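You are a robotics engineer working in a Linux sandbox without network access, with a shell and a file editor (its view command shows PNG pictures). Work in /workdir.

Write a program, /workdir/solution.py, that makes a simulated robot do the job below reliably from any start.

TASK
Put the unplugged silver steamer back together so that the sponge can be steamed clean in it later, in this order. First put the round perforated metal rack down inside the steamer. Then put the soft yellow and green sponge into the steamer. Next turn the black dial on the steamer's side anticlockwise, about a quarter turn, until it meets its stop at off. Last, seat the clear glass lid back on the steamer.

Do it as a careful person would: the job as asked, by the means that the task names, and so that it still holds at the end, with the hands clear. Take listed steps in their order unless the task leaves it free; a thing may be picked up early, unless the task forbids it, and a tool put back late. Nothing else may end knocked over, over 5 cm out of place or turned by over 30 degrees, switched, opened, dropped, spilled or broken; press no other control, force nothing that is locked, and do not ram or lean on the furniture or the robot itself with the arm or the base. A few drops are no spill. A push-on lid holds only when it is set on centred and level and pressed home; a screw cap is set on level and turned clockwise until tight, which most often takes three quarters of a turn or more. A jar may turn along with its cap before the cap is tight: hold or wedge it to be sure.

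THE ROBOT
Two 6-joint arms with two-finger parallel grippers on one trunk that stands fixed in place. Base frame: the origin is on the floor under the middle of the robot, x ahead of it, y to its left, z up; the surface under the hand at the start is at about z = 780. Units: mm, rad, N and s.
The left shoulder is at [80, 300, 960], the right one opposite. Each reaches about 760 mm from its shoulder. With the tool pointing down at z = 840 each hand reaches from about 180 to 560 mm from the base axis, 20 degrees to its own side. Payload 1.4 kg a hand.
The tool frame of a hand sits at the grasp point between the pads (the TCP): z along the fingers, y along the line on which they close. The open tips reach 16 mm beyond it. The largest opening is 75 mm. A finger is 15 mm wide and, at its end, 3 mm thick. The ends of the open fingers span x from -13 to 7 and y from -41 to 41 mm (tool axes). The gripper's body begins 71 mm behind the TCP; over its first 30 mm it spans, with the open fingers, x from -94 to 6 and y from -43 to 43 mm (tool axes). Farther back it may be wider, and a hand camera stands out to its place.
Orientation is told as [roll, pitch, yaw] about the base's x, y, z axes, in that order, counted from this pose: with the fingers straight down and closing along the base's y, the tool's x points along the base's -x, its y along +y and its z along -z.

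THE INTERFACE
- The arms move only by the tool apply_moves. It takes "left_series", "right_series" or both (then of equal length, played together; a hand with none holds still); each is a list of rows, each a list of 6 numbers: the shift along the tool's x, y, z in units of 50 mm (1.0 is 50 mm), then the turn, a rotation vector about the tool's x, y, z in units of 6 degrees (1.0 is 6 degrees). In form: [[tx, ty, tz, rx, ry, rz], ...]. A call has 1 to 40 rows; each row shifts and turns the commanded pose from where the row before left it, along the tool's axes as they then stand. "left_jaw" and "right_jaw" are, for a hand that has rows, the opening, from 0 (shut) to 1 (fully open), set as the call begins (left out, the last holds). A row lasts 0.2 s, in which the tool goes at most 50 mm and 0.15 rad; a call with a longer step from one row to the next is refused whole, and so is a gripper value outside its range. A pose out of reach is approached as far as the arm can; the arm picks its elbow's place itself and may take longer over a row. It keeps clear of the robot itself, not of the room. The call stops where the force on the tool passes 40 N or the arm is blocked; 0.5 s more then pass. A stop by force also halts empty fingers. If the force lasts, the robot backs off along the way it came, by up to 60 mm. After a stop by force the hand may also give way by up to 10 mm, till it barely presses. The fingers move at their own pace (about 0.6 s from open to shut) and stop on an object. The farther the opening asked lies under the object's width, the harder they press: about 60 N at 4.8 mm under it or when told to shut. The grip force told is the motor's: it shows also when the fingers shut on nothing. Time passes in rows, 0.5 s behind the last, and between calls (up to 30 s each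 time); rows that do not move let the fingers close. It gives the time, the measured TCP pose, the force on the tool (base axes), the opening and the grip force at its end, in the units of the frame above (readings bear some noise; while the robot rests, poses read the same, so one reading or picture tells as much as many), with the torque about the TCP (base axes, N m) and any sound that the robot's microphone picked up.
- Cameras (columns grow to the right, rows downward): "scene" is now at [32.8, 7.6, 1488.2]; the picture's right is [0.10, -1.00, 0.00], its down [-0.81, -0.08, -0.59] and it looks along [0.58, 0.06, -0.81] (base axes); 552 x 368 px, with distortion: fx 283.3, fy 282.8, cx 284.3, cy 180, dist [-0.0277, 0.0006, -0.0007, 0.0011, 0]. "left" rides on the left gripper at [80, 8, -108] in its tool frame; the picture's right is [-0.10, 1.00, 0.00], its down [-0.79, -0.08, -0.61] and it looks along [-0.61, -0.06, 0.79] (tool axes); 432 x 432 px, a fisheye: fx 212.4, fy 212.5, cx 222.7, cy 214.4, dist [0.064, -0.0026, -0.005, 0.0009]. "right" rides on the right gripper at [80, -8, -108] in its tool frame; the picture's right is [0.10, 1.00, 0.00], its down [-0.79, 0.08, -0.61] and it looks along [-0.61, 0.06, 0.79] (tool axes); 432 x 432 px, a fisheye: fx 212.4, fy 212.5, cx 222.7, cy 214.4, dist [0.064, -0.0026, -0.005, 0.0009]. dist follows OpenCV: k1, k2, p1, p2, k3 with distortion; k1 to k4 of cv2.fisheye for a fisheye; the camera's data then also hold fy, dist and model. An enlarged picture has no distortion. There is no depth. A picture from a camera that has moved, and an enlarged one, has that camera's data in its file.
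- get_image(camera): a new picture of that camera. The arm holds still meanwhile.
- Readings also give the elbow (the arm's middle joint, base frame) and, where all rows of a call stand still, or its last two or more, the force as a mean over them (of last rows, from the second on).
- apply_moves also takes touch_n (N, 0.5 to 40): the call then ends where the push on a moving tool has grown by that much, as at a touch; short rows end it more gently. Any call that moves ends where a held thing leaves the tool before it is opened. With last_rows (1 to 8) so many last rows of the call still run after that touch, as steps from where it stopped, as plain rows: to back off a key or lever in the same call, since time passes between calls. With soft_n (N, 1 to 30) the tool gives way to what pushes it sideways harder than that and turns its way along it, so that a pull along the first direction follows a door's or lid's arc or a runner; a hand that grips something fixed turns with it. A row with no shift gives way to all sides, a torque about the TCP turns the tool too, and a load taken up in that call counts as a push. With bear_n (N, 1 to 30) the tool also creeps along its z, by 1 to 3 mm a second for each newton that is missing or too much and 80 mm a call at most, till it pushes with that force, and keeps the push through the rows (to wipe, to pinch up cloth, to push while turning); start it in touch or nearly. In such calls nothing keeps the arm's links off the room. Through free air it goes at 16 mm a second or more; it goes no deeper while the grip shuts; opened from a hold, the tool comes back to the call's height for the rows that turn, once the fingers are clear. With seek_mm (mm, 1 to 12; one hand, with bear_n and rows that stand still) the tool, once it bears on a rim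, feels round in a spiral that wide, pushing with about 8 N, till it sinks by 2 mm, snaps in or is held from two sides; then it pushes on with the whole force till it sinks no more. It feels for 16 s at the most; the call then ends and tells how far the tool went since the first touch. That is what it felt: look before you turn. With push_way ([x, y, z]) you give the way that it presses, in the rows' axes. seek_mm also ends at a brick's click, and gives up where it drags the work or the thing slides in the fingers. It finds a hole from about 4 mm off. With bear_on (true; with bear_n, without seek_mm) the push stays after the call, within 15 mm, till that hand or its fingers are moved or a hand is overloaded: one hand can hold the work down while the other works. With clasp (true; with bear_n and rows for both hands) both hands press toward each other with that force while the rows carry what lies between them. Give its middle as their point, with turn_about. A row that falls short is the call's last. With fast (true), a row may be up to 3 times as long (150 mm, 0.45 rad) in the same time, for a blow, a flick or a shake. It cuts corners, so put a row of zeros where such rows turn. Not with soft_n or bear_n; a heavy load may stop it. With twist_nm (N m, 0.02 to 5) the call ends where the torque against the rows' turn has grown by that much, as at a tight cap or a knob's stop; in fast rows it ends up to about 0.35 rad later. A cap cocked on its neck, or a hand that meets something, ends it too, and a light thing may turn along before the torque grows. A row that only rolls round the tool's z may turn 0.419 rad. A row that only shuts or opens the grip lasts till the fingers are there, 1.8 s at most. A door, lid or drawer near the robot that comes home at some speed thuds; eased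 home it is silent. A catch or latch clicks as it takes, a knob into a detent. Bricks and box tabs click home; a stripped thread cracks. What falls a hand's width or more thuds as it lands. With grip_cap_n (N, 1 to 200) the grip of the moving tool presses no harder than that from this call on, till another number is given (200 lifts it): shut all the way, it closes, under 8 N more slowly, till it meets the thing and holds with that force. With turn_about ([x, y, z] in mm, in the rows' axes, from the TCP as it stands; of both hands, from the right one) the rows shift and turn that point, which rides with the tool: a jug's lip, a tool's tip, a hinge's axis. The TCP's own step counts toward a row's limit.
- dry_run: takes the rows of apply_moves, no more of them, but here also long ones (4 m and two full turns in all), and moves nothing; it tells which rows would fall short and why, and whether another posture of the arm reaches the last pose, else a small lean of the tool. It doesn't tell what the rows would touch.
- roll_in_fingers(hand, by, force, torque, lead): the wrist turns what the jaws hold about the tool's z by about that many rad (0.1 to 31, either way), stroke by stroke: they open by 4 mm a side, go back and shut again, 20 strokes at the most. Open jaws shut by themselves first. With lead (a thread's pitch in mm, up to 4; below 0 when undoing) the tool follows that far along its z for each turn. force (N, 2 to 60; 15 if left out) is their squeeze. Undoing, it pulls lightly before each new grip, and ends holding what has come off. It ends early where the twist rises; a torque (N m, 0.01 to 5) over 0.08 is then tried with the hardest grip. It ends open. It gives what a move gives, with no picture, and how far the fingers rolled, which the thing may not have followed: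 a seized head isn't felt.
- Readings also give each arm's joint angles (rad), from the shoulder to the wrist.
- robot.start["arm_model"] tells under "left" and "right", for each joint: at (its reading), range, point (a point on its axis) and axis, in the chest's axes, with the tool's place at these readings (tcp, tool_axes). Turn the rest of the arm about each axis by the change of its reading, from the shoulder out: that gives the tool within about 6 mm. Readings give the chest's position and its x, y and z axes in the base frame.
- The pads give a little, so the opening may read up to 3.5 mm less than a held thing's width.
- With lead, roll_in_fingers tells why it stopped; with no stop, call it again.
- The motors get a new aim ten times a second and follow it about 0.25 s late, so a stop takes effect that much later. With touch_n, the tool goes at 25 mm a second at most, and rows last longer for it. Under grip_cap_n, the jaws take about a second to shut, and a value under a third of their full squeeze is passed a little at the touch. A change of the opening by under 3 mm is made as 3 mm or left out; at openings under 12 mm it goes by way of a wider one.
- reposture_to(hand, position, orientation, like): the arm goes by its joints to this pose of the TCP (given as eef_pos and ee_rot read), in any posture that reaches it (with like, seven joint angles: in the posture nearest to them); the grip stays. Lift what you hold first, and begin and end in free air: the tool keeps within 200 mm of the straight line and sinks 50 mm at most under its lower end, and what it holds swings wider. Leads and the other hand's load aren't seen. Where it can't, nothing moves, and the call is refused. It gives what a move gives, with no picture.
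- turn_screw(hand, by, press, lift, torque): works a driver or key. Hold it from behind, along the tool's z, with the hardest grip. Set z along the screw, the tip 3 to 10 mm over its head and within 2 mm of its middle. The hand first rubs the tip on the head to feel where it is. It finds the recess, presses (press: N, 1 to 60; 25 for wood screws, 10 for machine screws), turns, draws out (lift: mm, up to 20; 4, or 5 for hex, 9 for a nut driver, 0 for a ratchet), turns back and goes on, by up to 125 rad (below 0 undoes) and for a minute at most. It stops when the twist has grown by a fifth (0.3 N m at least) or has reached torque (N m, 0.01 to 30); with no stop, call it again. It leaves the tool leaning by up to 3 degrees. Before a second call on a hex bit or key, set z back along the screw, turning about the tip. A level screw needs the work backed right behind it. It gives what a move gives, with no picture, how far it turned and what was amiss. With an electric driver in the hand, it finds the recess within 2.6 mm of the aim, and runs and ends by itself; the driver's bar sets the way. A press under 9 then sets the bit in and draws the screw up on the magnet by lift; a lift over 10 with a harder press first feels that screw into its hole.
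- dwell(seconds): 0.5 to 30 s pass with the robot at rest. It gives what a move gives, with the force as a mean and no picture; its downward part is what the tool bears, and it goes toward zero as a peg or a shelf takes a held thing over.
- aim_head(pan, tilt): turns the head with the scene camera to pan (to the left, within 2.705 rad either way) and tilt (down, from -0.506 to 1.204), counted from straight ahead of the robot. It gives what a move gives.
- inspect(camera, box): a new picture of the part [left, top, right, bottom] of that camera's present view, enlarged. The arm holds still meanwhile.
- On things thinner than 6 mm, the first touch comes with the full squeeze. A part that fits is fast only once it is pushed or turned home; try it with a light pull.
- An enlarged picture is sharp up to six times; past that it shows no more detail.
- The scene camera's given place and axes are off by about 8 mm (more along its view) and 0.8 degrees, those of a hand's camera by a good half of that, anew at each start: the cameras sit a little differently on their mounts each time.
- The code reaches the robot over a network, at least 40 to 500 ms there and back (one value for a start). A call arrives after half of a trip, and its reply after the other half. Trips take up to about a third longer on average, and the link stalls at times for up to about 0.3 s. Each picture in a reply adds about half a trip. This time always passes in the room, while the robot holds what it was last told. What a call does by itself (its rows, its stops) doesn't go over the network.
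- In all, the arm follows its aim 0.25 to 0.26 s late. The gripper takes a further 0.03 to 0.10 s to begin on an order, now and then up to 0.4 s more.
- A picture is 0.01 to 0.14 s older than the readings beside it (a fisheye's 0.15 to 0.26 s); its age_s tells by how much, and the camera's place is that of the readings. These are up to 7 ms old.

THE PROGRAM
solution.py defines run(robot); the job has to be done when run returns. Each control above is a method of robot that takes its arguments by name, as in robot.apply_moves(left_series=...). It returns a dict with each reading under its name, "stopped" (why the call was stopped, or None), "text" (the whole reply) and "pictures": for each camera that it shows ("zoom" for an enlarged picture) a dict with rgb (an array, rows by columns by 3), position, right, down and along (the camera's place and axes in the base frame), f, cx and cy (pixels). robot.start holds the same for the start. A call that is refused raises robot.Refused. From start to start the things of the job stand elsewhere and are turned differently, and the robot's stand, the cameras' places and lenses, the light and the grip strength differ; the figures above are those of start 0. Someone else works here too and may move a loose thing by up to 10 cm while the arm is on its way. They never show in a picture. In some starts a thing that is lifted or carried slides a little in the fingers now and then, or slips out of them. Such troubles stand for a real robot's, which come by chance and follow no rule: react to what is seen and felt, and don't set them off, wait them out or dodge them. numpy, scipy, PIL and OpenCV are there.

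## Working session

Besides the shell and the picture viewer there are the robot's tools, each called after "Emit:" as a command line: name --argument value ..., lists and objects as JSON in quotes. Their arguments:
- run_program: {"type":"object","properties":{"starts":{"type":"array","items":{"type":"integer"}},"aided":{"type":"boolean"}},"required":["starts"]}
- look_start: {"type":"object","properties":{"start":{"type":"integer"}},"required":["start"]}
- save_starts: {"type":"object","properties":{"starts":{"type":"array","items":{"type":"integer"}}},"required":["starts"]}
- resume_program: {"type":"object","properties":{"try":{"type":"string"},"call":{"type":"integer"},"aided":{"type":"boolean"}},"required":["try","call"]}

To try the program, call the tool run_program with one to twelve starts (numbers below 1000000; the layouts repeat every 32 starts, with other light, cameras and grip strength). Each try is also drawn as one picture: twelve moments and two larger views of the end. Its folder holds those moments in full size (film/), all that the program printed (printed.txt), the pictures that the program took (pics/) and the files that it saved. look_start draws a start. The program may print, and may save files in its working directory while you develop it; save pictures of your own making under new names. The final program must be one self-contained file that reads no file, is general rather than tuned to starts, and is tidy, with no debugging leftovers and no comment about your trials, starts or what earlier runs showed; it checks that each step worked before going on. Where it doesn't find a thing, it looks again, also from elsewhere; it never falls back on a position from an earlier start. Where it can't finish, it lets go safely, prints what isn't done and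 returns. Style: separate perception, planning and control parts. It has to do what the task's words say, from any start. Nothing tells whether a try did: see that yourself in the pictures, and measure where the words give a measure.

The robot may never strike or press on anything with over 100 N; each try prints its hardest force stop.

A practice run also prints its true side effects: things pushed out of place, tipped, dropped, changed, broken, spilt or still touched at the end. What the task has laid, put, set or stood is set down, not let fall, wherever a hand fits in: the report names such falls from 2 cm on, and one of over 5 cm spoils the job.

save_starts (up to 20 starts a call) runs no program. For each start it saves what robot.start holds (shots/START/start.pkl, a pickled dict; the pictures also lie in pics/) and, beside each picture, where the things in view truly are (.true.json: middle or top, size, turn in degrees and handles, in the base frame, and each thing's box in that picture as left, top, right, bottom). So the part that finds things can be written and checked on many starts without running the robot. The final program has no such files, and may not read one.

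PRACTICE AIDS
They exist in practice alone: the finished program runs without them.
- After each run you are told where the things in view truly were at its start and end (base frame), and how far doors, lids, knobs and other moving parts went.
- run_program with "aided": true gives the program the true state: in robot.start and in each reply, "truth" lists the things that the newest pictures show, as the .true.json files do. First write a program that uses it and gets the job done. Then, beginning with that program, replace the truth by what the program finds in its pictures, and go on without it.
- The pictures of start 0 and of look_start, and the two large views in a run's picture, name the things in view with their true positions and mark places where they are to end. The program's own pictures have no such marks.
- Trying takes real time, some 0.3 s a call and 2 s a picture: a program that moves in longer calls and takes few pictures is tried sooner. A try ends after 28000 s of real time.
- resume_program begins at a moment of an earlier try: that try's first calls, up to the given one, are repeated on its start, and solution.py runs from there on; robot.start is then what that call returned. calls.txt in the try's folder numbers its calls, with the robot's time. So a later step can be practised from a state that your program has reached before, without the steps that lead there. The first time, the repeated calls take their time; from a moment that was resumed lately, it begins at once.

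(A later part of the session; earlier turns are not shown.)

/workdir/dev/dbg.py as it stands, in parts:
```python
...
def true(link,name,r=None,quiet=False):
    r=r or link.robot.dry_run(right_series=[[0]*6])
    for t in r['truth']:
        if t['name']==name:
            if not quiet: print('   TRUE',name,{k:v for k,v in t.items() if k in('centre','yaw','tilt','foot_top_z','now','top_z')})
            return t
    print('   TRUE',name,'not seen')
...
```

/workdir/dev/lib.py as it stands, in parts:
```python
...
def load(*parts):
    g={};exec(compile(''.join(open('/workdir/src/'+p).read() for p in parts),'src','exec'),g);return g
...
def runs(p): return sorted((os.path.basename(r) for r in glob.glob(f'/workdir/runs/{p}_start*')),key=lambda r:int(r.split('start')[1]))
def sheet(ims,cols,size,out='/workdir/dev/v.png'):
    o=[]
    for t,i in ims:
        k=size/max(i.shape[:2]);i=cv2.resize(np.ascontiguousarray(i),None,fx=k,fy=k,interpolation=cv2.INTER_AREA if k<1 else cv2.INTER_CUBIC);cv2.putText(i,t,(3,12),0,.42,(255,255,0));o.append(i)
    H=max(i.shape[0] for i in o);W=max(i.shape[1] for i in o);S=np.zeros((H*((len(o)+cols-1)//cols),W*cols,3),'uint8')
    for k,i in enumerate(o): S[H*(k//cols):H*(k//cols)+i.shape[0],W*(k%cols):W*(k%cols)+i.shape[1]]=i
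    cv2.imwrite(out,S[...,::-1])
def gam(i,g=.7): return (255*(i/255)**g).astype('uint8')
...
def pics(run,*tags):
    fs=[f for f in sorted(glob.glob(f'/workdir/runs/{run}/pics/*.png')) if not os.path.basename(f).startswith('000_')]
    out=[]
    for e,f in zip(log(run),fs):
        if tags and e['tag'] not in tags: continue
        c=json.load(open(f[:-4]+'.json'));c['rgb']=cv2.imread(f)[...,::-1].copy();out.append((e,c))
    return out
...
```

```bash
cd /workdir; cat src/d_hand.py
```

```text
# ---------------------------------------------------------------- control

class Link:
    """The robot together with its newest readings."""

    def __init__(self, robot):
        self.robot, self.readings = robot, dict(robot.start)

    def call(self, control, **arguments):
        try:
            reply = getattr(self.robot, control)(**arguments)
        except self.robot.Refused as refusal:
            raise Trouble(f'the robot refused {control}: {refusal}') from None
        self.readings.update(reply)
        return reply


class Hand:
    """Moves one arm through postures. The soft joints trail their command, so the command leads by sag and drag."""

    FRICTION = np.radians([0.2, 0.5, 0.4, 0.3, 0.3, 0.3])

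    def __init__(self, link, name):
        self.link, self.name = link, name
        self.arm = Arm(link.robot.start, name)
        self.load, self.way_back = None, []
        self.restart()

    def read(self, key):
        return self.link.readings[f'{self.name}_{key}']

    def reading(self):
        return frame(self.read('eef_pos'), Rotation.from_euler('xyz', self.read('ee_rot')).as_matrix() * [-1, 1, -1])

    def tool(self):
        return self.arm.biased(self.reading())

    def posture(self):
        return np.array(self.read('joint angles'))[Arm.JOINTS]

    def restart(self):
        """Takes up the command from where the arm is, as the robot does after a stop."""
        self.aim, self.sag, self.drag = self.reading(), np.zeros(6), np.zeros(6)
        self.goal = self.command = self.posture()

    def rows_to(self, command, pace):
        """The rows that take the commanded pose to a posture, nearly straight through joint space."""
        commands = np.linspace(self.command, command, 2 + int(np.abs(command - self.command).max() / 0.08))[1:]
        rows, self.command = [], command
        for target in self.arm.chain(commands)[0]:
            step, self.aim = np.linalg.inv(self.aim) @ target, target
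            turn = turn_between(np.eye(4), step)
            count = 1 + int(max(norm(origin(step)) / pace, norm(turn) / min(0.14, pace / 200)))
            rows += [np.r_[origin(step) @ rotation(turn * i / count) / 50, turn / rad(6)] / count for i in range(count)]
        return rows

    def follow(self, path, pace=40.0, jaw=None, **options):
        """Runs through postures at up to pace mm a row."""
        rows, before = [], (self.aim, self.command, self.goal)
        for q in path:
            self.drag, self.goal = np.clip(self.drag + 2 * (q - self.goal), -self.FRICTION, self.FRICTION), q
            rows += self.rows_to(np.clip(q + self.sag + self.drag, *self.arm.hard_limits), pace)
        if jaw is not None:
            options[f'{self.name}_jaw'] = float(np.clip(jaw / 75, 0, 1))
        for i in range(0, len(rows), 40):
            try:
                reply = self.link.call('apply_moves', **{f'{self.name}_series': np.array(rows[i:i + 40]).tolist()}, **options)
            except Trouble:
                self.restart()
                raise
            if reply['stopped'] or any('out of reach' in key for key in reply):
                self.restart()
                raise Trouble(f"the {self.name} arm fell short: {reply['stopped'] or 'out of reach'}")

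    def enter(self, path, pace=15.0, **options):
        """Follows a path into a tight place and notes the way back out."""
        self.way_back = [self.goal, *path[:-1]][::-1] + self.way_back
        self.follow(path, pace, **options)

    def leave(self, pace=20.0, **options):
        path, self.way_back = self.way_back, []
        if path:
            self.follow(path, pace, **options)

    def lag(self):
        """The shift and the turn from where the tool is to where it should be."""
        tool, wanted = self.tool(), self.arm.tool(self.goal)
        return origin(wanted) - origin(tool), turn_between(tool, wanted)

    def trim(self):
        """Adds to the lead the least change of the joints that makes up for the lag."""
        goal, now = pose_goal(self.arm.chain(self.goal[None])[0][0]), self.posture()
        residuals = goal(self.arm.chain(now + 1e-4 * np.eye(7, 6, -1))[0])
        J = (residuals[1:] - residuals[0]) / 1e-4
        change = -np.linalg.solve(J @ J.T + 60 ** 2 * np.eye(6), J @ goal(self.reading()[None])[0])
        self.sag = np.clip(self.sag + change, -0.3, 0.3)
        self.drag = np.clip(self.drag + change, -self.FRICTION, self.FRICTION)

    def settle(self, within=2.5, tries=3):
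        for _ in range(tries):
            shift, turn = self.lag()
            if norm(shift) < within and norm(turn) < within / 100:
                break
            self.trim()
            self.follow([self.goal], pace=15.0)

    def set_jaw(self, opening, **options):
        self.follow([self.goal] * 3, jaw=opening, **options)


class Eyes:
    """Takes pictures and finds things in them. The world is the base frame as the levelled scene camera sees it."""

    GAZES = ((0.0, 0.98), (-0.35, 0.9), (0.35, 0.9))
    HALF_SIZE = {'steamer': 150, 'rack': 100, 'sponge': 80, 'lid': 125}
    SCENE_SUPPORT = {'steamer': 0.35, 'rack': 0.5, 'sponge': 0.45, 'lid': 0.42}
    HAND_SUPPORT = {'steamer': 0.27, 'rack': 0.33, 'sponge': 0.4, 'lid': 0.24}

    def __init__(self, link):
        self.link, self.gaze, self.overview = link, None, None
        self.scene_mount, self.correction = np.eye(4), np.eye(4)
        self.hand_mounts = {'left': np.zeros(3), 'right': np.zeros(3)}

    def picture(self, camera, correction, around=None, point=None, half=None):
        """A whole picture; or, given one, its enlarged part that spans half so many mm around a point."""
        if around is None:
            return View(self.link.call('get_image', camera=camera)['pictures'][camera], correction)
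        size = np.array(around.brightness.shape[::-1])
        reach = np.minimum(half * around.pixels_per_mm(point) * size / size[1], size / 2)
        middle = np.clip(around.project(point), reach, size - reach)
        box = [int(value) for value in np.r_[middle - reach, middle + reach]]
        return View(self.link.call('inspect', camera=camera, box=box)['pictures']['zoom'], correction)

    def survey(self, gaze):
        if gaze != self.gaze:
            self.link.call('aim_head', pan=gaze[0], tilt=gaze[1])
        self.gaze, self.overview = gaze, self.picture('scene', np.eye(4))
        camera = self.overview.camera
        self.overview.camera = camera @ self.scene_mount
        self.correction = self.overview.camera @ np.linalg.inv(camera)

    def close_up(self, point, half):
        """An enlarged scene picture; the head is raised for what is high above the table."""
        gaze = (0.0, 0.72) if point[2] > TABLE_Z + RIM_HEIGHT + 15 else self.GAZES[0]
        size = np.array([1.0, 1.0]) if self.overview is None else np.array(self.overview.brightness.shape[::-1])
        margin = half * self.overview.pixels_per_mm(point)
        if gaze != self.gaze and norm(outside(self.overview.project(point), margin, size - margin)) > 0:
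            self.survey(gaze)
        return self.picture('scene', self.correction, self.overview, point, half)

    def measure(self, name, guess, reach=25.0, lean=0.02, depth=8.0, turned=False):
        """A thing's frame near a guess, by the scene camera; None if it does not show there."""
        view = self.close_up(origin(guess), self.HALF_SIZE[name] + reach / 2)
        T, support = SHAPES[name].measure(view, guess, reach, lean, depth, turned)
        return T if support > self.SCENE_SUPPORT[name] else None

    def find(self, name):
        """A thing's frame anywhere on the table, with other gazes if need be; None if it is not there."""
        for gaze in self.GAZES:
            self.survey(gaze)
            for guess in SHAPES[name].candidates(self.overview, RESTING_Z[name]):
                T = self.measure(name, guess, turned=True)
                if T is not None:
                    return T
        return None

    def level_by(self, rack):
        if tilt(rack) < rad(4):
            camera = self.overview.camera
            self.scene_mount = self.scene_mount @ np.linalg.inv(camera) @ levelling(camera, rack) @ camera
            self.survey(self.gaze)

    def calibrate(self, hand, picture):
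        error, support = mount_error(View(picture), hand.reading(), hand.read('opening'))
        if support > 0.3:
            self.hand_mounts[hand.name] = error

    def hand_view(self, hand, point=None, half=None):
        """The hand camera's picture, placed in the world; enlarged around a point if one is given."""
        correction = hand.tool() @ frame(self.hand_mounts[hand.name]) @ np.linalg.inv(hand.reading())
        view = self.picture(hand.name, correction)
        return view if point is None else self.picture(hand.name, correction, view, point, half)

    def sight(self, hand, name, thing, reach=40.0):
        """Sets the arm's bias so that its camera sees a thing where it is known to be; returns the tool's shift."""
        seen, support = SHAPES[name].measure(self.hand_view(hand), thing, reach, 0.04)
        if support < self.HAND_SUPPORT[name]:
            raise Trouble(f'the {hand.name} hand does not see the {name} where it was')
        return self.align(hand, seen, thing, {'steamer': (1, 1, 0.5), 'rack': 1, 'sponge': (0.4, 0.4, 1), 'lid': (1, 1, 0)}[name])

    @staticmethod
    def align(hand, seen, thing, trust):
        turn, tool = turn_between(seen, thing) * trust, hand.tool()
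        hand.arm.set_bias(hand.reading(), frame(origin(thing), rotation(turn)) @ frame(-origin(seen)) @ tool)
        return norm(origin(hand.tool()) - origin(tool))
```

```bash
cd /workdir; cat src/e_job.py src/hooks.py src/x3.py; cat dev/sv.py dev/lib.py
```

```text
# ---------------------------------------------------------------- the job

class Job:
    def __init__(self, robot):
        self.link = Link(robot)
        self.left, self.right = Hand(self.link, 'left'), Hand(self.link, 'right')
        self.eyes, self.things = Eyes(self.link), {}

    # ------------------------------------------------------------ shared moves

    def planner(self, hand, opening=None, without=None, margin=0.0):
        opening = hand.read('opening') if opening is None else opening
        return Planner(hand.arm, self.things, opening, hand.load, without, margin)

    def go(self, hand, q, jaw=None):
        """Moves through free air to a posture."""
        if hand.load is None:
            hand.sag = np.zeros(6)
        route = self.planner(hand, max(jaw or 0, hand.read('opening'))).route(hand.goal, q)
        hand.follow(route, 40.0 if hand.load is None else 25.0, jaw)

    def rest(self, hand):
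        hand.leave()
        hand.arm.forget_bias()
        home = plan_rest(hand.arm)
        if norm(hand.goal - home) > 0.01:
            self.go(hand, home)

    def note(self, name, T):
        self.things[name] = upright(T, RESTING_Z[name])
        if name == 'steamer':
            if axis(T, 0) @ [-1, -0.4, 0] < 0:
                self.things[name] = moved(self.things[name], turn=Z * math.pi)
            self.things['dial'] = self.things[name] @ DIAL
        return self.things[name]

    def find(self, name):
        T = self.eyes.find(name)
        if T is None:
            raise Trouble(f'the {name} is not to be seen on the table')
        return self.note(name, T)

    def prepare(self):
        """Swings the arms out of the view, calibrates the cameras and finds the things."""
        for hand in (self.left, self.right):
            self.eyes.calibrate(hand, self.link.robot.start['pictures'][hand.name])
        for hand in (self.left, self.right):
            hand.follow(self.planner(hand).line(hand.goal, Z * 90)[0])
            self.rest(hand)
        rack = self.eyes.find('rack')
        if rack is not None:
            self.eyes.level_by(rack)
        for name in RESTING_Z:
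            self.find(name)

    def check_steamer(self, hand):
        """Sets the arm's bias by the steamer's rim."""
        self.eyes.sight(hand, 'steamer', self.things['steamer'])

    def weigh(self, hand, name, lean, turned=False):
        """Measures with the scene camera how the load lies in the fingers; returns its frame."""
        guess = hand.tool() @ hand.load[1]
        T = self.eyes.measure(name, guess, 35.0, lean, 10.0, turned)
        if T is None:
            raise Trouble(f'the {name} is not to be seen in the fingers')
        hand.load = name, np.linalg.inv(hand.tool()) @ T
        return T

    # ------------------------------------------------------------ the rack

    def stand_off_rack(self, hand, rack, slant):
        """Brings the open fingers before the plate's edge; returns the rack's frame by the nearest leg, and the hold."""
        planner = self.planner(hand, 40)
        rack, hold, ready = plan_rack_grasp(self.planner(hand, 40, 'rack'), rack, slant)
        descent = planner.line(ready, Z * 60)[0][::-1] + [ready]
        self.go(hand, descent[0], jaw=40)
        self.eyes.sight(hand, 'rack', rack)
        return rack, hold

    def pick_rack(self, hand):
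        rack = self.find('rack')
        reach = norm((origin(self.things['steamer']) - hand.arm.points[1])[:2])
        slant = rad(np.interp(reach, [570, 645], [35, 55]))
        for _ in range(2):
            rack, hold = self.stand_off_rack(hand, rack, slant)
            planner = self.planner(hand, 40, 'rack')
            grasp = planner.posture(pinch_goal(rack, hold), hand.goal)[0]
            approach = planner.line(grasp, -50 * unit(axis(hand.arm.tool(grasp), 2) * [1, 1, 0]))[0][::-1] + [grasp]
            hand.enter(approach[:1], 20.0)
            hand.settle()
            view, other = self.eyes.hand_view(hand, origin(rack) - Z * 25, 75), moved(rack, turn=Z * math.pi / 3)
            if legs_shown(view, rack) >= legs_shown(view, other):
                break
            rack = other
            hand.leave()
        else:
            raise Trouble("the rack's legs are not to be made out")
        hand.enter(approach[1:])
        hand.settle()
        dip = -axis(hand.tool(), 2)[2]
        hand.follow(planner.line(hand.goal, Z * (2 + 70 * dip))[0] * 3, 10.0, jaw=0, grip_cap_n=200)
        hand.way_back = []
        hand.follow(planner.line(hand.goal, Z * 70)[0], 15.0)
        if not 0.3 < hand.read('opening') < 6:
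            raise Trouble('the fingers missed the rack')
        hand.load = 'rack', hold
        del self.things['rack']

    def lower_rack(self, hand):
        hand.arm.forget_bias()
        self.go(hand, plan_rack_entry(self.planner(hand), hand.load[1])[0][0])
        for _ in range(2):
            hand.settle(4.0)
            self.check_steamer(hand)
            self.weigh(hand, 'rack', 0.08, turned=True)
            path, misfit = plan_rack_entry(self.planner(hand), hand.load[1])
            hand.follow(path[:1], 15.0)
        for part in (path[1:3], path[3:6], path[6:9], path[9:]):
            hand.trim()
            hand.enter(part, 12.0)
        hand.trim()
        hand.follow(self.planner(hand, without='steamer').line(hand.goal, -Z * 8)[0], 6.0)
        rack, hand.load = hand.tool() @ hand.load[1], None
        hand.set_jaw(14)
        hand.set_jaw(28)
        hand.leave(12.0)
        return rack

    def look_inside(self, hand):
        """Looks into the steamer from above; returns the view, placed by the rim."""
        rim = origin(self.things['steamer'])
        self.go(hand, plan_look(self.planner(hand, 0, margin=25.0), rim - Z * 70, rim + Z * 190)[0], jaw=0)
        self.check_steamer(hand)
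        return self.eyes.hand_view(hand, rim - Z * 90, 125)

    def find_rack_inside(self, hand, before=None):
        """The rack's frame in the steamer, its x along the leg that stands highest."""
        T, support = rack_inside(self.look_inside(hand), self.things['steamer'])
        if support < 0.3:
            raise Trouble('the rack is not to be seen in the steamer')
        frames = T @ turns_about_z(2 * math.pi, 6)
        if before is not None and tilt(T) < rad(35):
            frames = frames[np.argmax(axis(frames, 0) @ axis(before, 0))] @ turns_about_z(2 * math.pi, 3)
        return frames[np.argmax(axis(frames, 0)[:, 2])]

    def plan_press(self, hand, rack):
        """The way to press the rack's raised leg down, as near over that leg as the hand gets; and its miss."""
        plate = origin(self.things['steamer']) - Z * (POT_DEPTH - RACK_HEIGHT)
        for out in (48, 56, 65):
            path, miss = plan_rack_push(self.planner(hand, 0), origin(rack) + axis(rack, 0) * out,
                                        plate + heading(azimuth(axis(rack, 0))) * out)
            if miss < 2:
                break
        return path, miss

    def level_rack(self):
        """Presses the leaning rack down onto its feet with the shut fingers; returns its frame."""
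        hand = self.left
        rack = self.find_rack_inside(hand)
        for attempt in range(4):
            if tilt(rack) < rad(4):
                break
            other = self.right if hand is self.left else self.left
            if self.plan_press(other, rack)[1] < self.plan_press(hand, rack)[1] - 4:
                self.rest(hand)
                hand, rack = other, self.find_rack_inside(other, rack)
            self.go(hand, self.plan_press(hand, rack)[0][0], jaw=0)
            self.check_steamer(hand)
            path = self.plan_press(hand, rack)[0]
            hand.enter(path[:5], 20.0)
            hand.trim()
            hand.enter(path[5:], 8.0)
            for _ in range(1 + attempt):
                hand.trim()
                hand.follow(self.planner(hand, 0, 'steamer').line(hand.goal, -Z * 3, 10.0)[0], 6.0)
            hand.sag = np.zeros(6)
            hand.leave()
            rack = self.find_rack_inside(hand, rack)
        self.rest(hand)
        return rack

    # ------------------------------------------------------------ the sponge

    def pick_sponge(self, hand):
        sponge = self.find('sponge')
        floor = origin(self.things['steamer'])[2] - POT_DEPTH + RACK_HEIGHT
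        choices = []
        for hold in (sponge_hold(rad(dip)) for dip in (70, 82, 94, 106)):
            inside = Planner(hand.arm, {'steamer': self.things['steamer']}, 68, ('sponge', hold))
            cost = 2 * plan_sponge_entry(inside, hold, floor)[1]
            choices += [(end, hold, cost) for end in sponge @ turns_about_z(2 * math.pi, 2)]
        choices.sort(key=lambda choice: choice[2])
        goals = [(pose_goal(end @ np.linalg.inv(hold)), cost) for end, hold, cost in choices]
        planner = self.planner(hand, 75, 'sponge')
        index, _, ready = plan_grasp(planner, goals, hand.arm.seeds(origin(sponge), 8), 0, 80)
        sponge, hold, _ = choices[index]
        grasp = sponge @ np.linalg.inv(hold)
        self.go(hand, ready, jaw=75)
        self.eyes.sight(hand, 'sponge', sponge)
        hand.enter(planner.track([pose_goal(moved(grasp, Z * lift)) for lift in (60, 35)], hand.goal)[0], 20.0)
        hand.settle()
        self.eyes.sight(hand, 'sponge', sponge, 15.0)
        hand.follow(planner.track([pose_goal(moved(grasp, Z * 33))], hand.goal)[0], 10.0)
        hand.settle()
        hand.enter(planner.track([pose_goal(moved(grasp, Z * lift)) for lift in (15, 0)], hand.goal)[0], 10.0)
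        hand.settle(3.0, 1)
        hand.set_jaw(0, grip_cap_n=15)
        hand.leave(15.0)
        if not 12 < hand.read('opening') < 67:
            raise Trouble('the fingers missed the sponge')
        hand.load = 'sponge', hold
        del self.things['sponge']

    def lower_sponge(self, hand):
        floor = origin(self.things['steamer'])[2] - POT_DEPTH + RACK_HEIGHT + 5
        hand.arm.forget_bias()
        self.go(hand, plan_sponge_entry(self.planner(hand, 68), hand.load[1], floor)[0][0])
        hand.settle(4.0)
        self.check_steamer(hand)
        T, support = SHAPES['sponge'].measure(self.eyes.hand_view(hand), hand.tool() @ hand.load[1], 15.0, 0.12, 5.0)
        path = plan_sponge_entry(self.planner(hand, 68), hand.load[1], floor)[0]
        for part in (path[:3], path[3:6], path[6:]):
            hand.trim()
            hand.enter(part, 15.0)
        hand.settle(3.0, 1)
        hand.load = None
        hand.set_jaw(68)
        hand.leave(15.0)

    # ------------------------------------------------------------ the dial

    def turn_dial(self):
        dial = self.things['dial']
        plans = {hand: plan_dial(self.planner(hand, 20, 'dial'), dial, 0.0, rad(100)) for hand in (self.right, self.left)}
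        hand = min(plans, key=lambda hand: plans[hand][2])
        planner = self.planner(hand, 20, 'dial')
        entry, turning, misfit = plans[hand]
        self.go(hand, planner.line(entry[0], Z * 50 + axis(dial, 2) * 15)[0][-1], jaw=26)
        for reach in (40.0, 12.0):
            hand.settle()
            seen, support = dial_plate(self.eyes.hand_view(hand, place(dial, Z[None] * DIAL_PLATE)[0], 40 + reach), dial, reach)
            say('    dial %.2f' % support, origin(seen @ frame(Z * 105)) - origin(dial @ frame(Z * 105)), np.degrees(turn_between(dial, seen)))
            self.eyes.align(hand, seen @ frame(Z * DIAL_PLATE), dial @ frame(Z * DIAL_PLATE), 0.5)
            entry, turning, misfit = plan_dial(planner, dial, 0.0, rad(100))
            hand.enter(entry[:1] if reach > 20 else entry[1:2])
        hand.settle()
        hand.enter(entry[2:], 8.0)
        hand.settle(2.5, 2)
        self.eyes.hand_view(hand, place(dial, Z[None] * DIAL_FACE)[0], 40)
        hand.set_jaw(0, grip_cap_n=30)
        for part in (turning[1:4], turning[4:8], turning[8:]):
            hand.follow(part, 20.0)
        hand.follow(turning[-2:-1], 20.0)
        hand.set_jaw(26)
        hand.way_back = []
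        hand.follow(planner.line(hand.goal, axis(dial, 2) * 30 + Z * 8)[0], 15.0)
        self.eyes.hand_view(hand, place(dial, Z[None] * DIAL_FACE)[0], 50)
        hand.follow(planner.line(hand.goal, axis(dial, 2) * 15 + Z * 50)[0], 20.0)
        self.eyes.hand_view(hand, place(dial, Z[None] * DIAL_FACE)[0], 50)
        self.rest(hand)

    # ------------------------------------------------------------ the lid

    def pick_lid(self, hand):
        lid = self.find('lid')
        goals = []
        for dip in np.radians([25, 32, 39, 46, 53]):
            hold = np.linalg.inv(frame(Z * KNOB_HEIGHT, tool_axes(0.0, dip)))
            seat = plan_lid_seat(Planner(hand.arm, {'steamer': self.things['steamer']}, 45), hold, 90)[1]
            goals.append((knob_goal(lid, dip), 2 * seat + 10 * abs(dip - rad(36))))
        planner = self.planner(hand, 70, 'lid')
        index, grasp, ready = plan_grasp(planner, goals, hand.arm.seeds(origin(lid), 8, 0.0, 0.5), 55, 20)
        self.go(hand, ready, jaw=70)
        hand.settle()
        self.eyes.sight(hand, 'lid', lid)
        grasp = planner.posture(goals[index][0], hand.goal, near=hand.goal)[0]
        approach = planner.line(grasp, Z * 10 - 45 * axis(hand.arm.tool(grasp), 2))[0][::-1] + [grasp]
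        hand.enter(approach[:1])
        hand.settle()
        self.eyes.sight(hand, 'lid', lid, 12.0)
        grasp = planner.posture(goals[index][0], hand.goal, near=hand.goal)[0]
        hand.enter(planner.line(grasp, Z * 10 - 45 * axis(hand.arm.tool(grasp), 2))[0][::-1] + [grasp])
        hand.settle()
        hand.set_jaw(0, grip_cap_n=200)
        if not 30 < hand.read('opening') < 50:
            raise Trouble("the fingers missed the lid's knob")
        hand.load, hand.way_back = ('lid', np.linalg.inv(hand.tool()) @ lid), []
        del self.things['lid']
        for _ in range(2):
            hand.follow(Planner(hand.arm, {}, 45).line(hand.goal, Z * 50)[0], 15.0)
            hand.trim()
        hand.settle(6.0, 2)

    def seat_lid(self, hand):
        hand.arm.forget_bias()
        self.go(hand, plan_lid_seat(self.planner(hand), hand.load[1], 70)[0])
        for lift in (40, 25, 25):
            hand.settle(3.0)
            self.weigh(hand, 'lid', 0.08, turned=True)
            hand.follow([plan_lid_seat(self.planner(hand), hand.load[1], lift)[0]], 10.0)
        hand.settle(2.0)
        self.weigh(hand, 'lid', 0.03)
        free, home = Planner(hand.arm, {}, 45), origin(self.things['steamer']) - Z * LID_SKIRT
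        hand.follow(free.track([held(hand.load[1], level_goal(home + Z * lift)) for lift in (12, 0)], hand.goal)[0], 6.0)
        self.weigh(hand, 'lid', 0.03)
        for share in (0.5, 0):
            hand.sag = hand.sag * share
            hand.follow([hand.goal], 8.0)
        self.weigh(hand, 'lid', 0.03)
        hand.load = None
        hand.set_jaw(70)
        self.things['lid'] = frame(home)
        hand.follow(free.line(hand.goal, Z * 25 - 60 * axis(hand.tool(), 2))[0], 15.0)
        self.rest(hand)
        self.eyes.measure('lid', frame(home), turned=True)


# ======== dev hooks ========
import pickle,time,sys
np.set_printoptions(precision=1,suppress=True,linewidth=220)
LOG=[];NAMES={'rack':'steaming rack','steamer':'food steamer','sponge':'sponge','dial':'food steamer heat dial','lid':'food steamer lid'}
TRUTH={};TAG=[''];OUT=[];N=[0];JOB=[None]
def say(*a):
    if not OUT: OUT.append(open('trace.txt','w'))
    print(*a,file=OUT[0],flush=True)
def caller(k=2,n=2):
    f=sys._getframe(k);o=[]
    while f and len(o)<n:
        if f.f_code.co_name not in('call','follow','picture','hand_view','close_up','wrapped','<module>','enter','<genexpr>','<lambda>'): o.append(f.f_code.co_name)
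        f=f.f_back
    return '<'.join(o)
def describe(T):
    R=T[:3,:3];z=R[:,2];az=math.atan2(z[1],z[0]);el=math.asin(np.clip(-z[2],-1,1));y=np.array([-math.sin(az),math.cos(az),0]);x=np.cross(y,z)
    return '%s%s'%(T[:3,3].round().astype(int),np.degrees([az,el,math.atan2(R[:,0]@y,R[:,0]@x)]).round().astype(int))
def thing(T): return '%s yaw %.0f tilt %.1f high %.0f'%(origin(T),np.degrees(azimuth(axis(T,0))),np.degrees(tilt(T)),np.degrees(azimuth(-axis(T,2))))
def truth_frame(name,t):
    c=np.array(t['centre'],float)
    if name=='sponge':
        k=np.array(t['corners'])[:,:2];e=k[1]-k[0];f=k[2]-k[1];yaw=azimuth(e if norm(e)>norm(f) else f)
    else: yaw=rad(t['yaw']+{'steamer':-90,'rack':17.2,'lid':0}[name])
    return frame([c[0],c[1],RESTING_Z[name]],rotation(Z*yaw))
def brief(t): return ' '.join('%s %s'%(k[0],v) for k,v in t.items() if k in('centre','yaw','tilt','now'))
_call=Link.call
def call(self,control,**a):
    N[0]+=1
    try: r=_call(self,control,**a)
    except Trouble as e: say('   !! refused',N[0],e);raise
    now={n:t for t in r.get('truth',[]) for n in NAMES if NAMES[n]==t['name']}
    for n,t in now.items():
        if n not in TRUTH or brief(TRUTH[n])!=brief(t): say('      TRUE',n,brief(t))
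    TRUTH.update(now)
    if r.get('pictures'):
        LOG.append(dict(n=N[0],tag=caller(1,3),control=control,args=a,truth=now,things=dict(JOB[0].things) if JOB[0] else {},readings={k:v for k,v in self.readings.items() if k not in('pictures','text','truth')}))
        pickle.dump(LOG,open('log.pkl','wb'))
    notes=[(k,v) for k,v in r.items() if k not in self.robot.start and not any(w in k for w in('allow','mean','truth','taken','times;'))]
    if notes or r.get('stopped'): say('   !!',N[0],r.get('stopped'),notes)
    return r
Link.call=call
_follow=Hand.follow
def follow(self,path,*a,**k):
    try: _follow(self,path,*a,**k)
    finally:
        s,t=self.lag();say('  %d %s %s %s lag %s %.1f sag %s F %s op %.1f'%(N[0],self.name[0],caller(),describe(self.tool()),s.round().astype(int),np.degrees(norm(t)),np.degrees(self.sag).round().astype(int),np.round(self.read('force')).astype(int),self.read('opening')))
Hand.follow=follow
_picture=Eyes.picture
def picture(self,*a,**k):
    v=_picture(self,*a,**k);LOG[-1]['camera']=v.camera;v.index=len(LOG)-1;pickle.dump(LOG,open('log.pkl','wb'));return v
Eyes.picture=picture
_measure=Shape.measure
def measure(self,view,guess,*a,**k):
    T,q=_measure(self,view,guess,*a,**k);name=[n for n in SHAPES if SHAPES[n] is self][0]
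    if hasattr(view,'index'): LOG[view.index].setdefault('fits',[]).append((name,guess,T,q,a,k));pickle.dump(LOG,open('log.pkl','wb'))
    if JOB[0]: say('    %d fit %s %s %.2f %s off %s %s'%(N[0],name,caller(2,2),q,thing(T),origin(T-guess).round(),np.degrees(turn_between(guess,T)).round()))
    return T,q
Shape.measure=measure
def traced(name,show):
    f=globals()[name]
    def wrapped(*a,**k):
        r=f(*a,**k)
        if JOB[0]: say('    %s'%name,show(r,*a))
        return r
    globals()[name]=wrapped
for n_,s_ in dict(legs_shown=lambda r,v,T:'%.2f yaw %.0f'%(r,np.degrees(azimuth(axis(T,0)))%120),mount_error=lambda r,*a:r,
    plan_rack_entry=lambda r,P,h:'%.0f %s hold %s'%(r[1],thing(P.arm.tool(r[0][-1])@h),origin(h)),plan_rack_push=lambda r,P,*a:'%.0f %s'%(r[1],describe(P.arm.tool(r[0][-1]))),
    plan_sponge_entry=lambda r,P,h,f:'%.0f %s'%(r[1],thing(P.arm.tool(r[0][-1])@h)),plan_dial=lambda r,*a:'%.0f'%r[2]).items():
    if n_ in globals(): traced(n_,s_)
traced('rack_inside',lambda r,v,S:'%.2f %s rel %s'%(r[1],thing(r[0]),origin(r[0])-30*axis(r[0],2)-origin(S)))
def run(robot):
    job=JOB[0]=Job(robot);job.prepare()
    def A(): job.pick_rack(job.right);job.lower_rack(job.right);job.rest(job.right);job.level_rack()
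    def B(): job.pick_sponge(job.right);job.lower_sponge(job.right);job.look_inside(job.right);job.rest(job.right)
    def C(): job.turn_dial()
    def D(): job.pick_lid(job.left);job.seat_lid(job.left)
    for k,f in zip('CD',(C,D)):
        say('=====',k)
        try: f()
        except Trouble as t:
            print('TROUBLE',k,t);say('TROUBLE',t)
            for h in(job.left,job.right):
                try: h.load=None;h.set_jaw(60);job.rest(h)
                except Trouble as t: print('stuck',t);return
"""sv.py RUN(prefix or full) TAGSUBSTR [cols size] : show pictures with fits"""
from lib import *
globals().update(load('a_base.py','b_see.py','b_things.py'))
o=[]
for r in [x for p in sys.argv[1].split(',') for x in ([p] if 'start' in p else runs(p))]:
    for e,c in pics(r):
        if not any((t[1:]==str(e['n']) if t[0]=='#' else (t.rstrip('!') in e['tag'] and (t[-1]!='!' or e['control']=='inspect'))) for t in sys.argv[2].split(',')): continue
        v=View(c);v.camera=e['camera'];im=cv2.resize(gam(c['rgb'],.6),None,fx=2,fy=2,interpolation=cv2.INTER_CUBIC)
        for f in e.get('fits',[]): draw(v,f[2],SHAPES[f[0]].fine,im=im)
        o.append(('%s #%d %s'%(r[4:],e['n'],e['tag'][:30]),im))
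sheet(o,*map(int,sys.argv[3:] or(4,420)));print(len(o))
import sys,pickle,json,glob,os,numpy as np,cv2
def load(*parts):
    g={};exec(compile(''.join(open('/workdir/src/'+p).read() for p in parts),'src','exec'),g);return g
def pic(run,n):
    f=[f for f in glob.glob(f'/workdir/runs/{run}/pics/{n:03d}_*.png')][0]
    c=json.load(open(f[:-4]+'.json'));c['rgb']=cv2.imread(f)[...,::-1].copy();return c
def log(run): return pickle.load(open(f'/workdir/runs/{run}/log.pkl','rb'))
def start(s): return pickle.load(open(f'/workdir/shots/{s%32}/start.pkl','rb'))
def runs(p): return sorted((os.path.basename(r) for r in glob.glob(f'/workdir/runs/{p}_start*')),key=lambda r:int(r.split('start')[1]))
def sheet(ims,cols,size,out='/workdir/dev/v.png'):
    o=[]
    for t,i in ims:
        k=size/max(i.shape[:2]);i=cv2.resize(np.ascontiguousarray(i),None,fx=k,fy=k,interpolation=cv2.INTER_AREA if k<1 else cv2.INTER_CUBIC);cv2.putText(i,t,(3,12),0,.42,(255,255,0));o.append(i)
    H=max(i.shape[0] for i in o);W=max(i.shape[1] for i in o);S=np.zeros((H*((len(o)+cols-1)//cols),W*cols,3),'uint8')
    for k,i in enumerate(o): S[H*(k//cols):H*(k//cols)+i.shape[0],W*(k%cols):W*(k%cols)+i.shape[1]]=i
    cv2.imwrite(out,S[...,::-1])
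def gam(i,g=.7): return (255*(i/255)**g).astype('uint8')
np.set_printoptions(precision=1,suppress=True,linewidth=200)
def pics(run,*tags):
    fs=[f for f in sorted(glob.glob(f'/workdir/runs/{run}/pics/*.png')) if not os.path.basename(f).startswith('000_')]
    out=[]
    for e,f in zip(log(run),fs):
        if tags and e['tag'] not in tags: continue
        c=json.load(open(f[:-4]+'.json'));c['rgb']=cv2.imread(f)[...,::-1].copy();out.append((e,c))
    return out
def draw(view,T,outline,col=(255,255,0),im=None,k=2):
    if im is None: im=cv2.resize(gam(np.array(view.data['rgb'])),None,fx=k,fy=k,interpolation=cv2.INTER_CUBIC)
    P=outline[:,0]@T[:3,:3].T+T[:3,3]
    for u,v in view.project(P):
        if abs(u)<3000 and abs(v)<3000: cv2.circle(im,(int((u+.5)*k-.5),int((v+.5)*k-.5)),1,col,-1)
    return im
def truth(s,name):
    t={}
    for c in('left','right','scene'):
        for x in json.load(open(f'/workdir/shots/{s%32}/pics/000_{c}.true.json'))['things']: t[x['name']]=x
    return t[{'rack':'steaming rack','steamer':'food steamer','sponge':'sponge','dial':'food steamer heat dial','lid':'food steamer lid'}[name]]
```

```bash
cd /workdir; ls runs | tail -20; cat runs/015_start0/printed.txt; cut -c1-230 runs/015_start0/trace.txt | tail -70; python -c "
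import json;print(json.dumps(json.load(open('shots/0/pics/000_scene.true.json')))[:3000])"
```

```text
011_start0
011_start1
011_start13
011_start17
011_start2
011_start25
011_start28
011_start29
011_start3
011_start5
011_start7
011_start8
012_start0
012_start1
012_start3
012_start8
013_start3
014_start3
015_start0
015_start3
TROUBLE D the lid is not to be seen in the fingers
    14 fit sponge measure<find 0.83 [ 416.7 -191.3  792. ] yaw -73 tilt 0.4 high 180 off [-3.  1. -4.] [0. 0. 2.]
    16 fit lid measure<find 0.71 [430.3 297.  778.7] yaw 15 tilt 0.3 high 36 off [-2. -3. -1.] [  0.  -0. -15.]
===== C
    plan_dial 40
    plan_dial 54
  17 r go<turn_dial [ 569 -152  885][31  4 89] lag [0 1 1] 0.3 sag [0 0 0 0 0 0] F [ 0 -1  4] op 26.4
    dial 0.62 [  5.7   2.2 -12.3] [-0.6  0.1 -3.2]
    plan_dial 40
  20 r turn_dial<C [ 570 -137  838][30  4 89] lag [ 1  0 -1] 0.1 sag [0 0 0 0 0 0] F [-2 -1  3] op 26.4
    dial 0.61 [ 2.  -2.6  0.9] [ 0.1 -0.   4.5]
    plan_dial 38
  23 r turn_dial<C [ 572 -127  839][32  4 88] lag [ 2  0 -2] 0.3 sag [0 0 0 0 0 0] F [-4  0  4] op 26.4
  24 r settle<turn_dial [ 575 -129  837][33  4 88] lag [-1  1 -1] 0.4 sag [ 0  0 -1  0  0  0] F [-2  1  3] op 26.4
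      TRUE sponge c [419.0, -192.0, 796.0]
      TRUE dial c [591.0, -97.0, 832.0] n 115.9
  25 r turn_dial<C [ 581 -115  835][37  5 87] lag [-2  6  0] 1.0 sag [ 0  0 -1  0  0  0] F [-7 -3  6] op 26.4
      TRUE dial c [591.0, -97.0, 832.0] n 113.7
  26 r settle<turn_dial [ 581 -115  836][37  5 86] lag [-3  5 -1] 1.0 sag [1 0 0 1 0 0] F [-2 -4  1] op 26.4
      TRUE dial c [591.0, -97.0, 832.0] n 111.8
  27 r settle<turn_dial [ 582 -114  836][37  5 87] lag [-3  5 -1] 1.0 sag [1 0 0 1 0 0] F [-1 -5  0] op 26.4
      TRUE sponge c [420.0, -192.0, 796.0]
      TRUE dial c [592.0, -97.0, 832.0] n 120.9
  30 r set_jaw<turn_dial [ 581 -114  835][37  5 87] lag [-2  4  0] 0.7 sag [1 0 0 1 0 0] F [ 0 -5  0] op 9.3
      TRUE steamer c [610.0, 18.0, 900.0] y -5.0 t 0
      TRUE sponge c [419.0, -190.0, 796.0]
      TRUE dial c [600.0, -97.0, 833.0] n 133.1
  31 r turn_dial<C [ 591 -114  837][35  3 70] lag [ 5  6 22] 5.5 sag [1 0 0 1 0 0] F [-7 -6  0] op 11.1
      TRUE steamer c [612.0, 18.0, 900.0] y -4.0 t 0
      TRUE sponge c [419.0, -226.0, 796.0]
      TRUE dial c [605.0, -97.0, 832.0] n 192.9
   !! 32 None [('heard', 'click')]
  32 r turn_dial<C [ 595 -119  850][71 23 20] lag [-7  8 -2] 1.7 sag [1 0 0 1 0 0] F [-1 -4  1] op 10.5
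      TRUE dial c [605.0, -97.0, 832.0] n 210.0
   !! 33 None [('heard', 'click')]
  33 r turn_dial<C [ 593 -121  850][ 69  31 -12] lag [ -9   9 -12] 1.8 sag [1 0 0 1 0 0] F [ 5 -4  1] op 10.2
      TRUE dial c [605.0, -97.0, 832.0] n 209.8
  34 r turn_dial<C [ 594 -122  850][74 27 -2] lag [ -7  10 -10] 1.9 sag [1 0 0 1 0 0] F [-7 -4  4] op 9.3
      TRUE dial c [605.0, -97.0, 832.0] n 210.0
  35 r set_jaw<turn_dial [ 589 -113  844][76 27  0] lag [-2  1 -4] 0.5 sag [1 0 0 1 0 0] F [-5 -2  1] op 26.4
      TRUE dial c [603.0, -97.0, 832.0] n 210.0
  36 r turn_dial<C [ 579 -133  846][77 27  0] lag [ 2 -8  3] 1.3 sag [1 0 0 1 0 0] F [ 8  1 -2] op 26.4
  39 r turn_dial<C [ 573 -147  893][77 27  1] lag [ 6 -9  5] 1.8 sag [1 0 0 1 0 0] F [-4  1 -2] op 26.4
  42 r go<rest [ 232 -630 1009][-62  60   0] lag [1 4 1] 0.2 sag [0 0 0 0 0 0] F [ 2 -2  2] op 26.4
===== D
    44 fit lid measure<find 0.71 [430.6 297.3 778.2] yaw 20 tilt 0.3 high 42 off [-1. -3. -2.] [  0.  -0. -10.]
  45 l go<pick_lid [384 287 883][12 27  0] lag [0 0 0] 0.1 sag [0 0 0 0 0 0] F [1 1 3] op 69.9
    46 fit lid sight<pick_lid 0.34 [426.5 296.5 761.3] yaw 14 tilt 1.9 high -163 off [ -4.  -1. -19.] [-1.  2. -6.]
  47 l pick_lid<D [393 284 866][18 28  0] lag [0 1 2] 0.8 sag [0 0 0 0 0 0] F [-1  2  3] op 69.9
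    48 fit lid sight<pick_lid 0.30 [430.3 297.5 779.4] yaw 18 tilt 1.5 high 158 off [-0.  0. -1.] [ 1.  1. -1.]
  49 l pick_lid<D [429 297 837][22 28  0] lag [1 0 1] 0.5 sag [0 0 0 0 0 0] F [-4  0  2] op 69.9
      TRUE lid c [428.0, 297.0, 811.0] y 19.0 t 0
  50 l set_jaw<pick_lid [430 297 836][21 28  0] lag [1 0 2] 0.3 sag [0 0 0 0 0 0] F [-2  1  2] op 43.2
      TRUE lid c [406.0, 300.0, 833.0] y 17.0 t 3
  51 l pick_lid<D [409 300 862][22 32  3] lag [21 -2 25] 5.9 sag [0 0 0 0 0 0] F [ 1  0 -8] op 43.5
      TRUE lid c [424.0, 298.0, 906.0] y 17.0 t 3
  52 l pick_lid<D [426 298 936][21 28  0] lag [4 0 1] 1.3 sag [ 0 -2 -2 -2  1  0] F [ 0  0 -7] op 43.5
      TRUE lid c [600.0, 21.0, 1137.0] y -30.0 t 8
  53 l go<seat_lid [ 604   24 1120][-26  30   0] lag [ 3 -5 14] 3.6 sag [ 0 -1 -2 -3  1  0] F [-2  1 -6] op 43.2
      TRUE lid c [602.0, 14.0, 1128.0] y -31.0 t 8
  54 l settle<seat_lid [ 607   17 1144][-27  25   0] lag [  0   2 -11] 1.5 sag [ 0 -1 -3 -5  0  0] F [-6  4 -6] op 43.2
      TRUE lid c [599.0, 16.0, 1096.0] y -31.0 t 4
  55 l settle<seat_lid [ 607   18 1112][-27  30   0] lag [-1  1 21] 3.0 sag [ 0 -1 -2 -4  0  0] F [-3  2 -7] op 43.2
      TRUE lid c [600.0, 16.0, 1131.0] y -31.0 t 9
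  56 l settle<seat_lid [ 607   20 1146][-27  25   0] lag [  0  -1 -13] 1.6 sag [ 0 -2 -3 -5  0  0] F [ 2 -1 -3] op 43.2
    57 fit lid measure<weigh 0.33 [ 617.5   17.6 1081. ] yaw -39 tilt 4.6 high -3 off [ 7. -1. -9.] [  2.  -2. -10.]
TROUBLE the lid is not to be seen in the fingers
      TRUE lid c [603.0, 16.0, 1050.0] y -31.0 t 3
  58 l set_jaw<run [ 609   18 1189][-27  18   0] lag [ -3   1 -56] 8.9 sag [ 0 -2 -3 -5  0  0] F [-1  1 -2] op 60.3
  59 l go<rest [ 234  627 1010][62 60  0] lag [ 0 -1  0] 0.5 sag [0 0 0 0 0 0] F [2 4 2] op 60.3
  60 r set_jaw<run [ 232 -628 1009][-62  60   0] lag [2 2 1] 0.4 sag [0 0 0 0 0 0] F [ 1 -2  2] op 60.3
{"time_s": 0.0, "things": [{"name": "steaming rack", "centre": [671.0, -267.0, 810.0], "size": [160.0, 160.0, 61.0], "yaw": -23.0, "tilt": 0, "foot_top_z": [779.0, 840.0], "box": [362, 131, 414, 168]}, {"name": "food steamer", "centre": [607.0, 17.0, 900.0], "size": [270.0, 206.0, 240.0], "yaw": -8.0, "tilt": 0, "foot_top_z": [780.0, 1020.0], "handles": [[731.0, 0.0, 982.0], [483.0, 33.0, 982.0]], "box": [259, 85, 343, 191]}, {"name": "sponge", "centre": [418.0, -193.0, 796.0], "corners": [[376.0, -160.0, 783.0], [403.0, -245.0, 809.0], [460.0, -226.0, 783.0], [433.0, -141.0, 783.0]], "top_z": 812.0, "box": [347, 208, 388, 238]}, {"name": "food steamer heat dial", "centre": [591.0, -97.0, 832.0], "handles": [[592.0, -96.0, 832.0]], "moves": "turns", "axis": [-0.13, -0.99, 0.0], "pivot": [593.0, -87.0, 832.0], "now": 120.0, "shut_open": [210.0, 0.0], "box": [330, 158, 340, 170]}, {"name": "food steamer lid", "centre": [428.0, 296.0, 811.0], "size": [210.0, 206.0, 63.0], "yaw": 19.0, "tilt": 0, "foot_top_z": [780.0, 843.0], "handles": [[428.0, 296.0, 835.0]], "box": [160, 176, 233, 238]}]}
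```

View /workdir/start0/pics/000_scene.png

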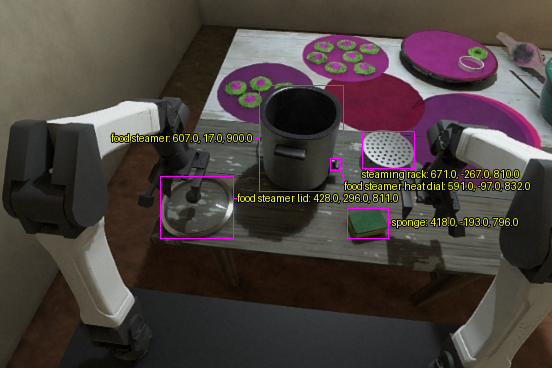

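```bash
cd /workdir/dev; cat > t10.py <<'E'
from lib import *
o=[]
for r in runs('015'):
    for e,c in pics(r):
        if 'weigh' in e['tag'] and e['control']=='inspect':
            print(r,e['n'],e['truth'].get('lid'),c['rgb'].shape,c['f']); o.append((r,gam(c['rgb'],.7)))
        if 'pick_lid' in e['tag'] and 'sight' in e['tag']: o.append((r,gam(c['rgb'],.7)))
sheet([o[2],o[-1],o[1],o[-2]],2,800)
E
python t10.py
```

```text
015_start0 57 {'name': 'food steamer lid', 'centre': [600.0, 16.0, 1131.0], 'size': [210.0, 206.0, 63.0], 'yaw': -31.0, 'tilt': 9, 'foot_top_z': [1081.0, 1181.0], 'handles': [[597.0, 17.0, 1154.0]]} (372, 552, 3) 915.2
015_start3 50 {'name': 'food steamer lid', 'centre': [493.0, -6.0, 1116.0], 'size': [210.0, 206.0, 63.0], 'yaw': -72.0, 'tilt': 3, 'foot_top_z': [1078.0, 1155.0], 'handles': [[492.0, -7.0, 1140.0]]} (372, 552, 3) 787.9
```

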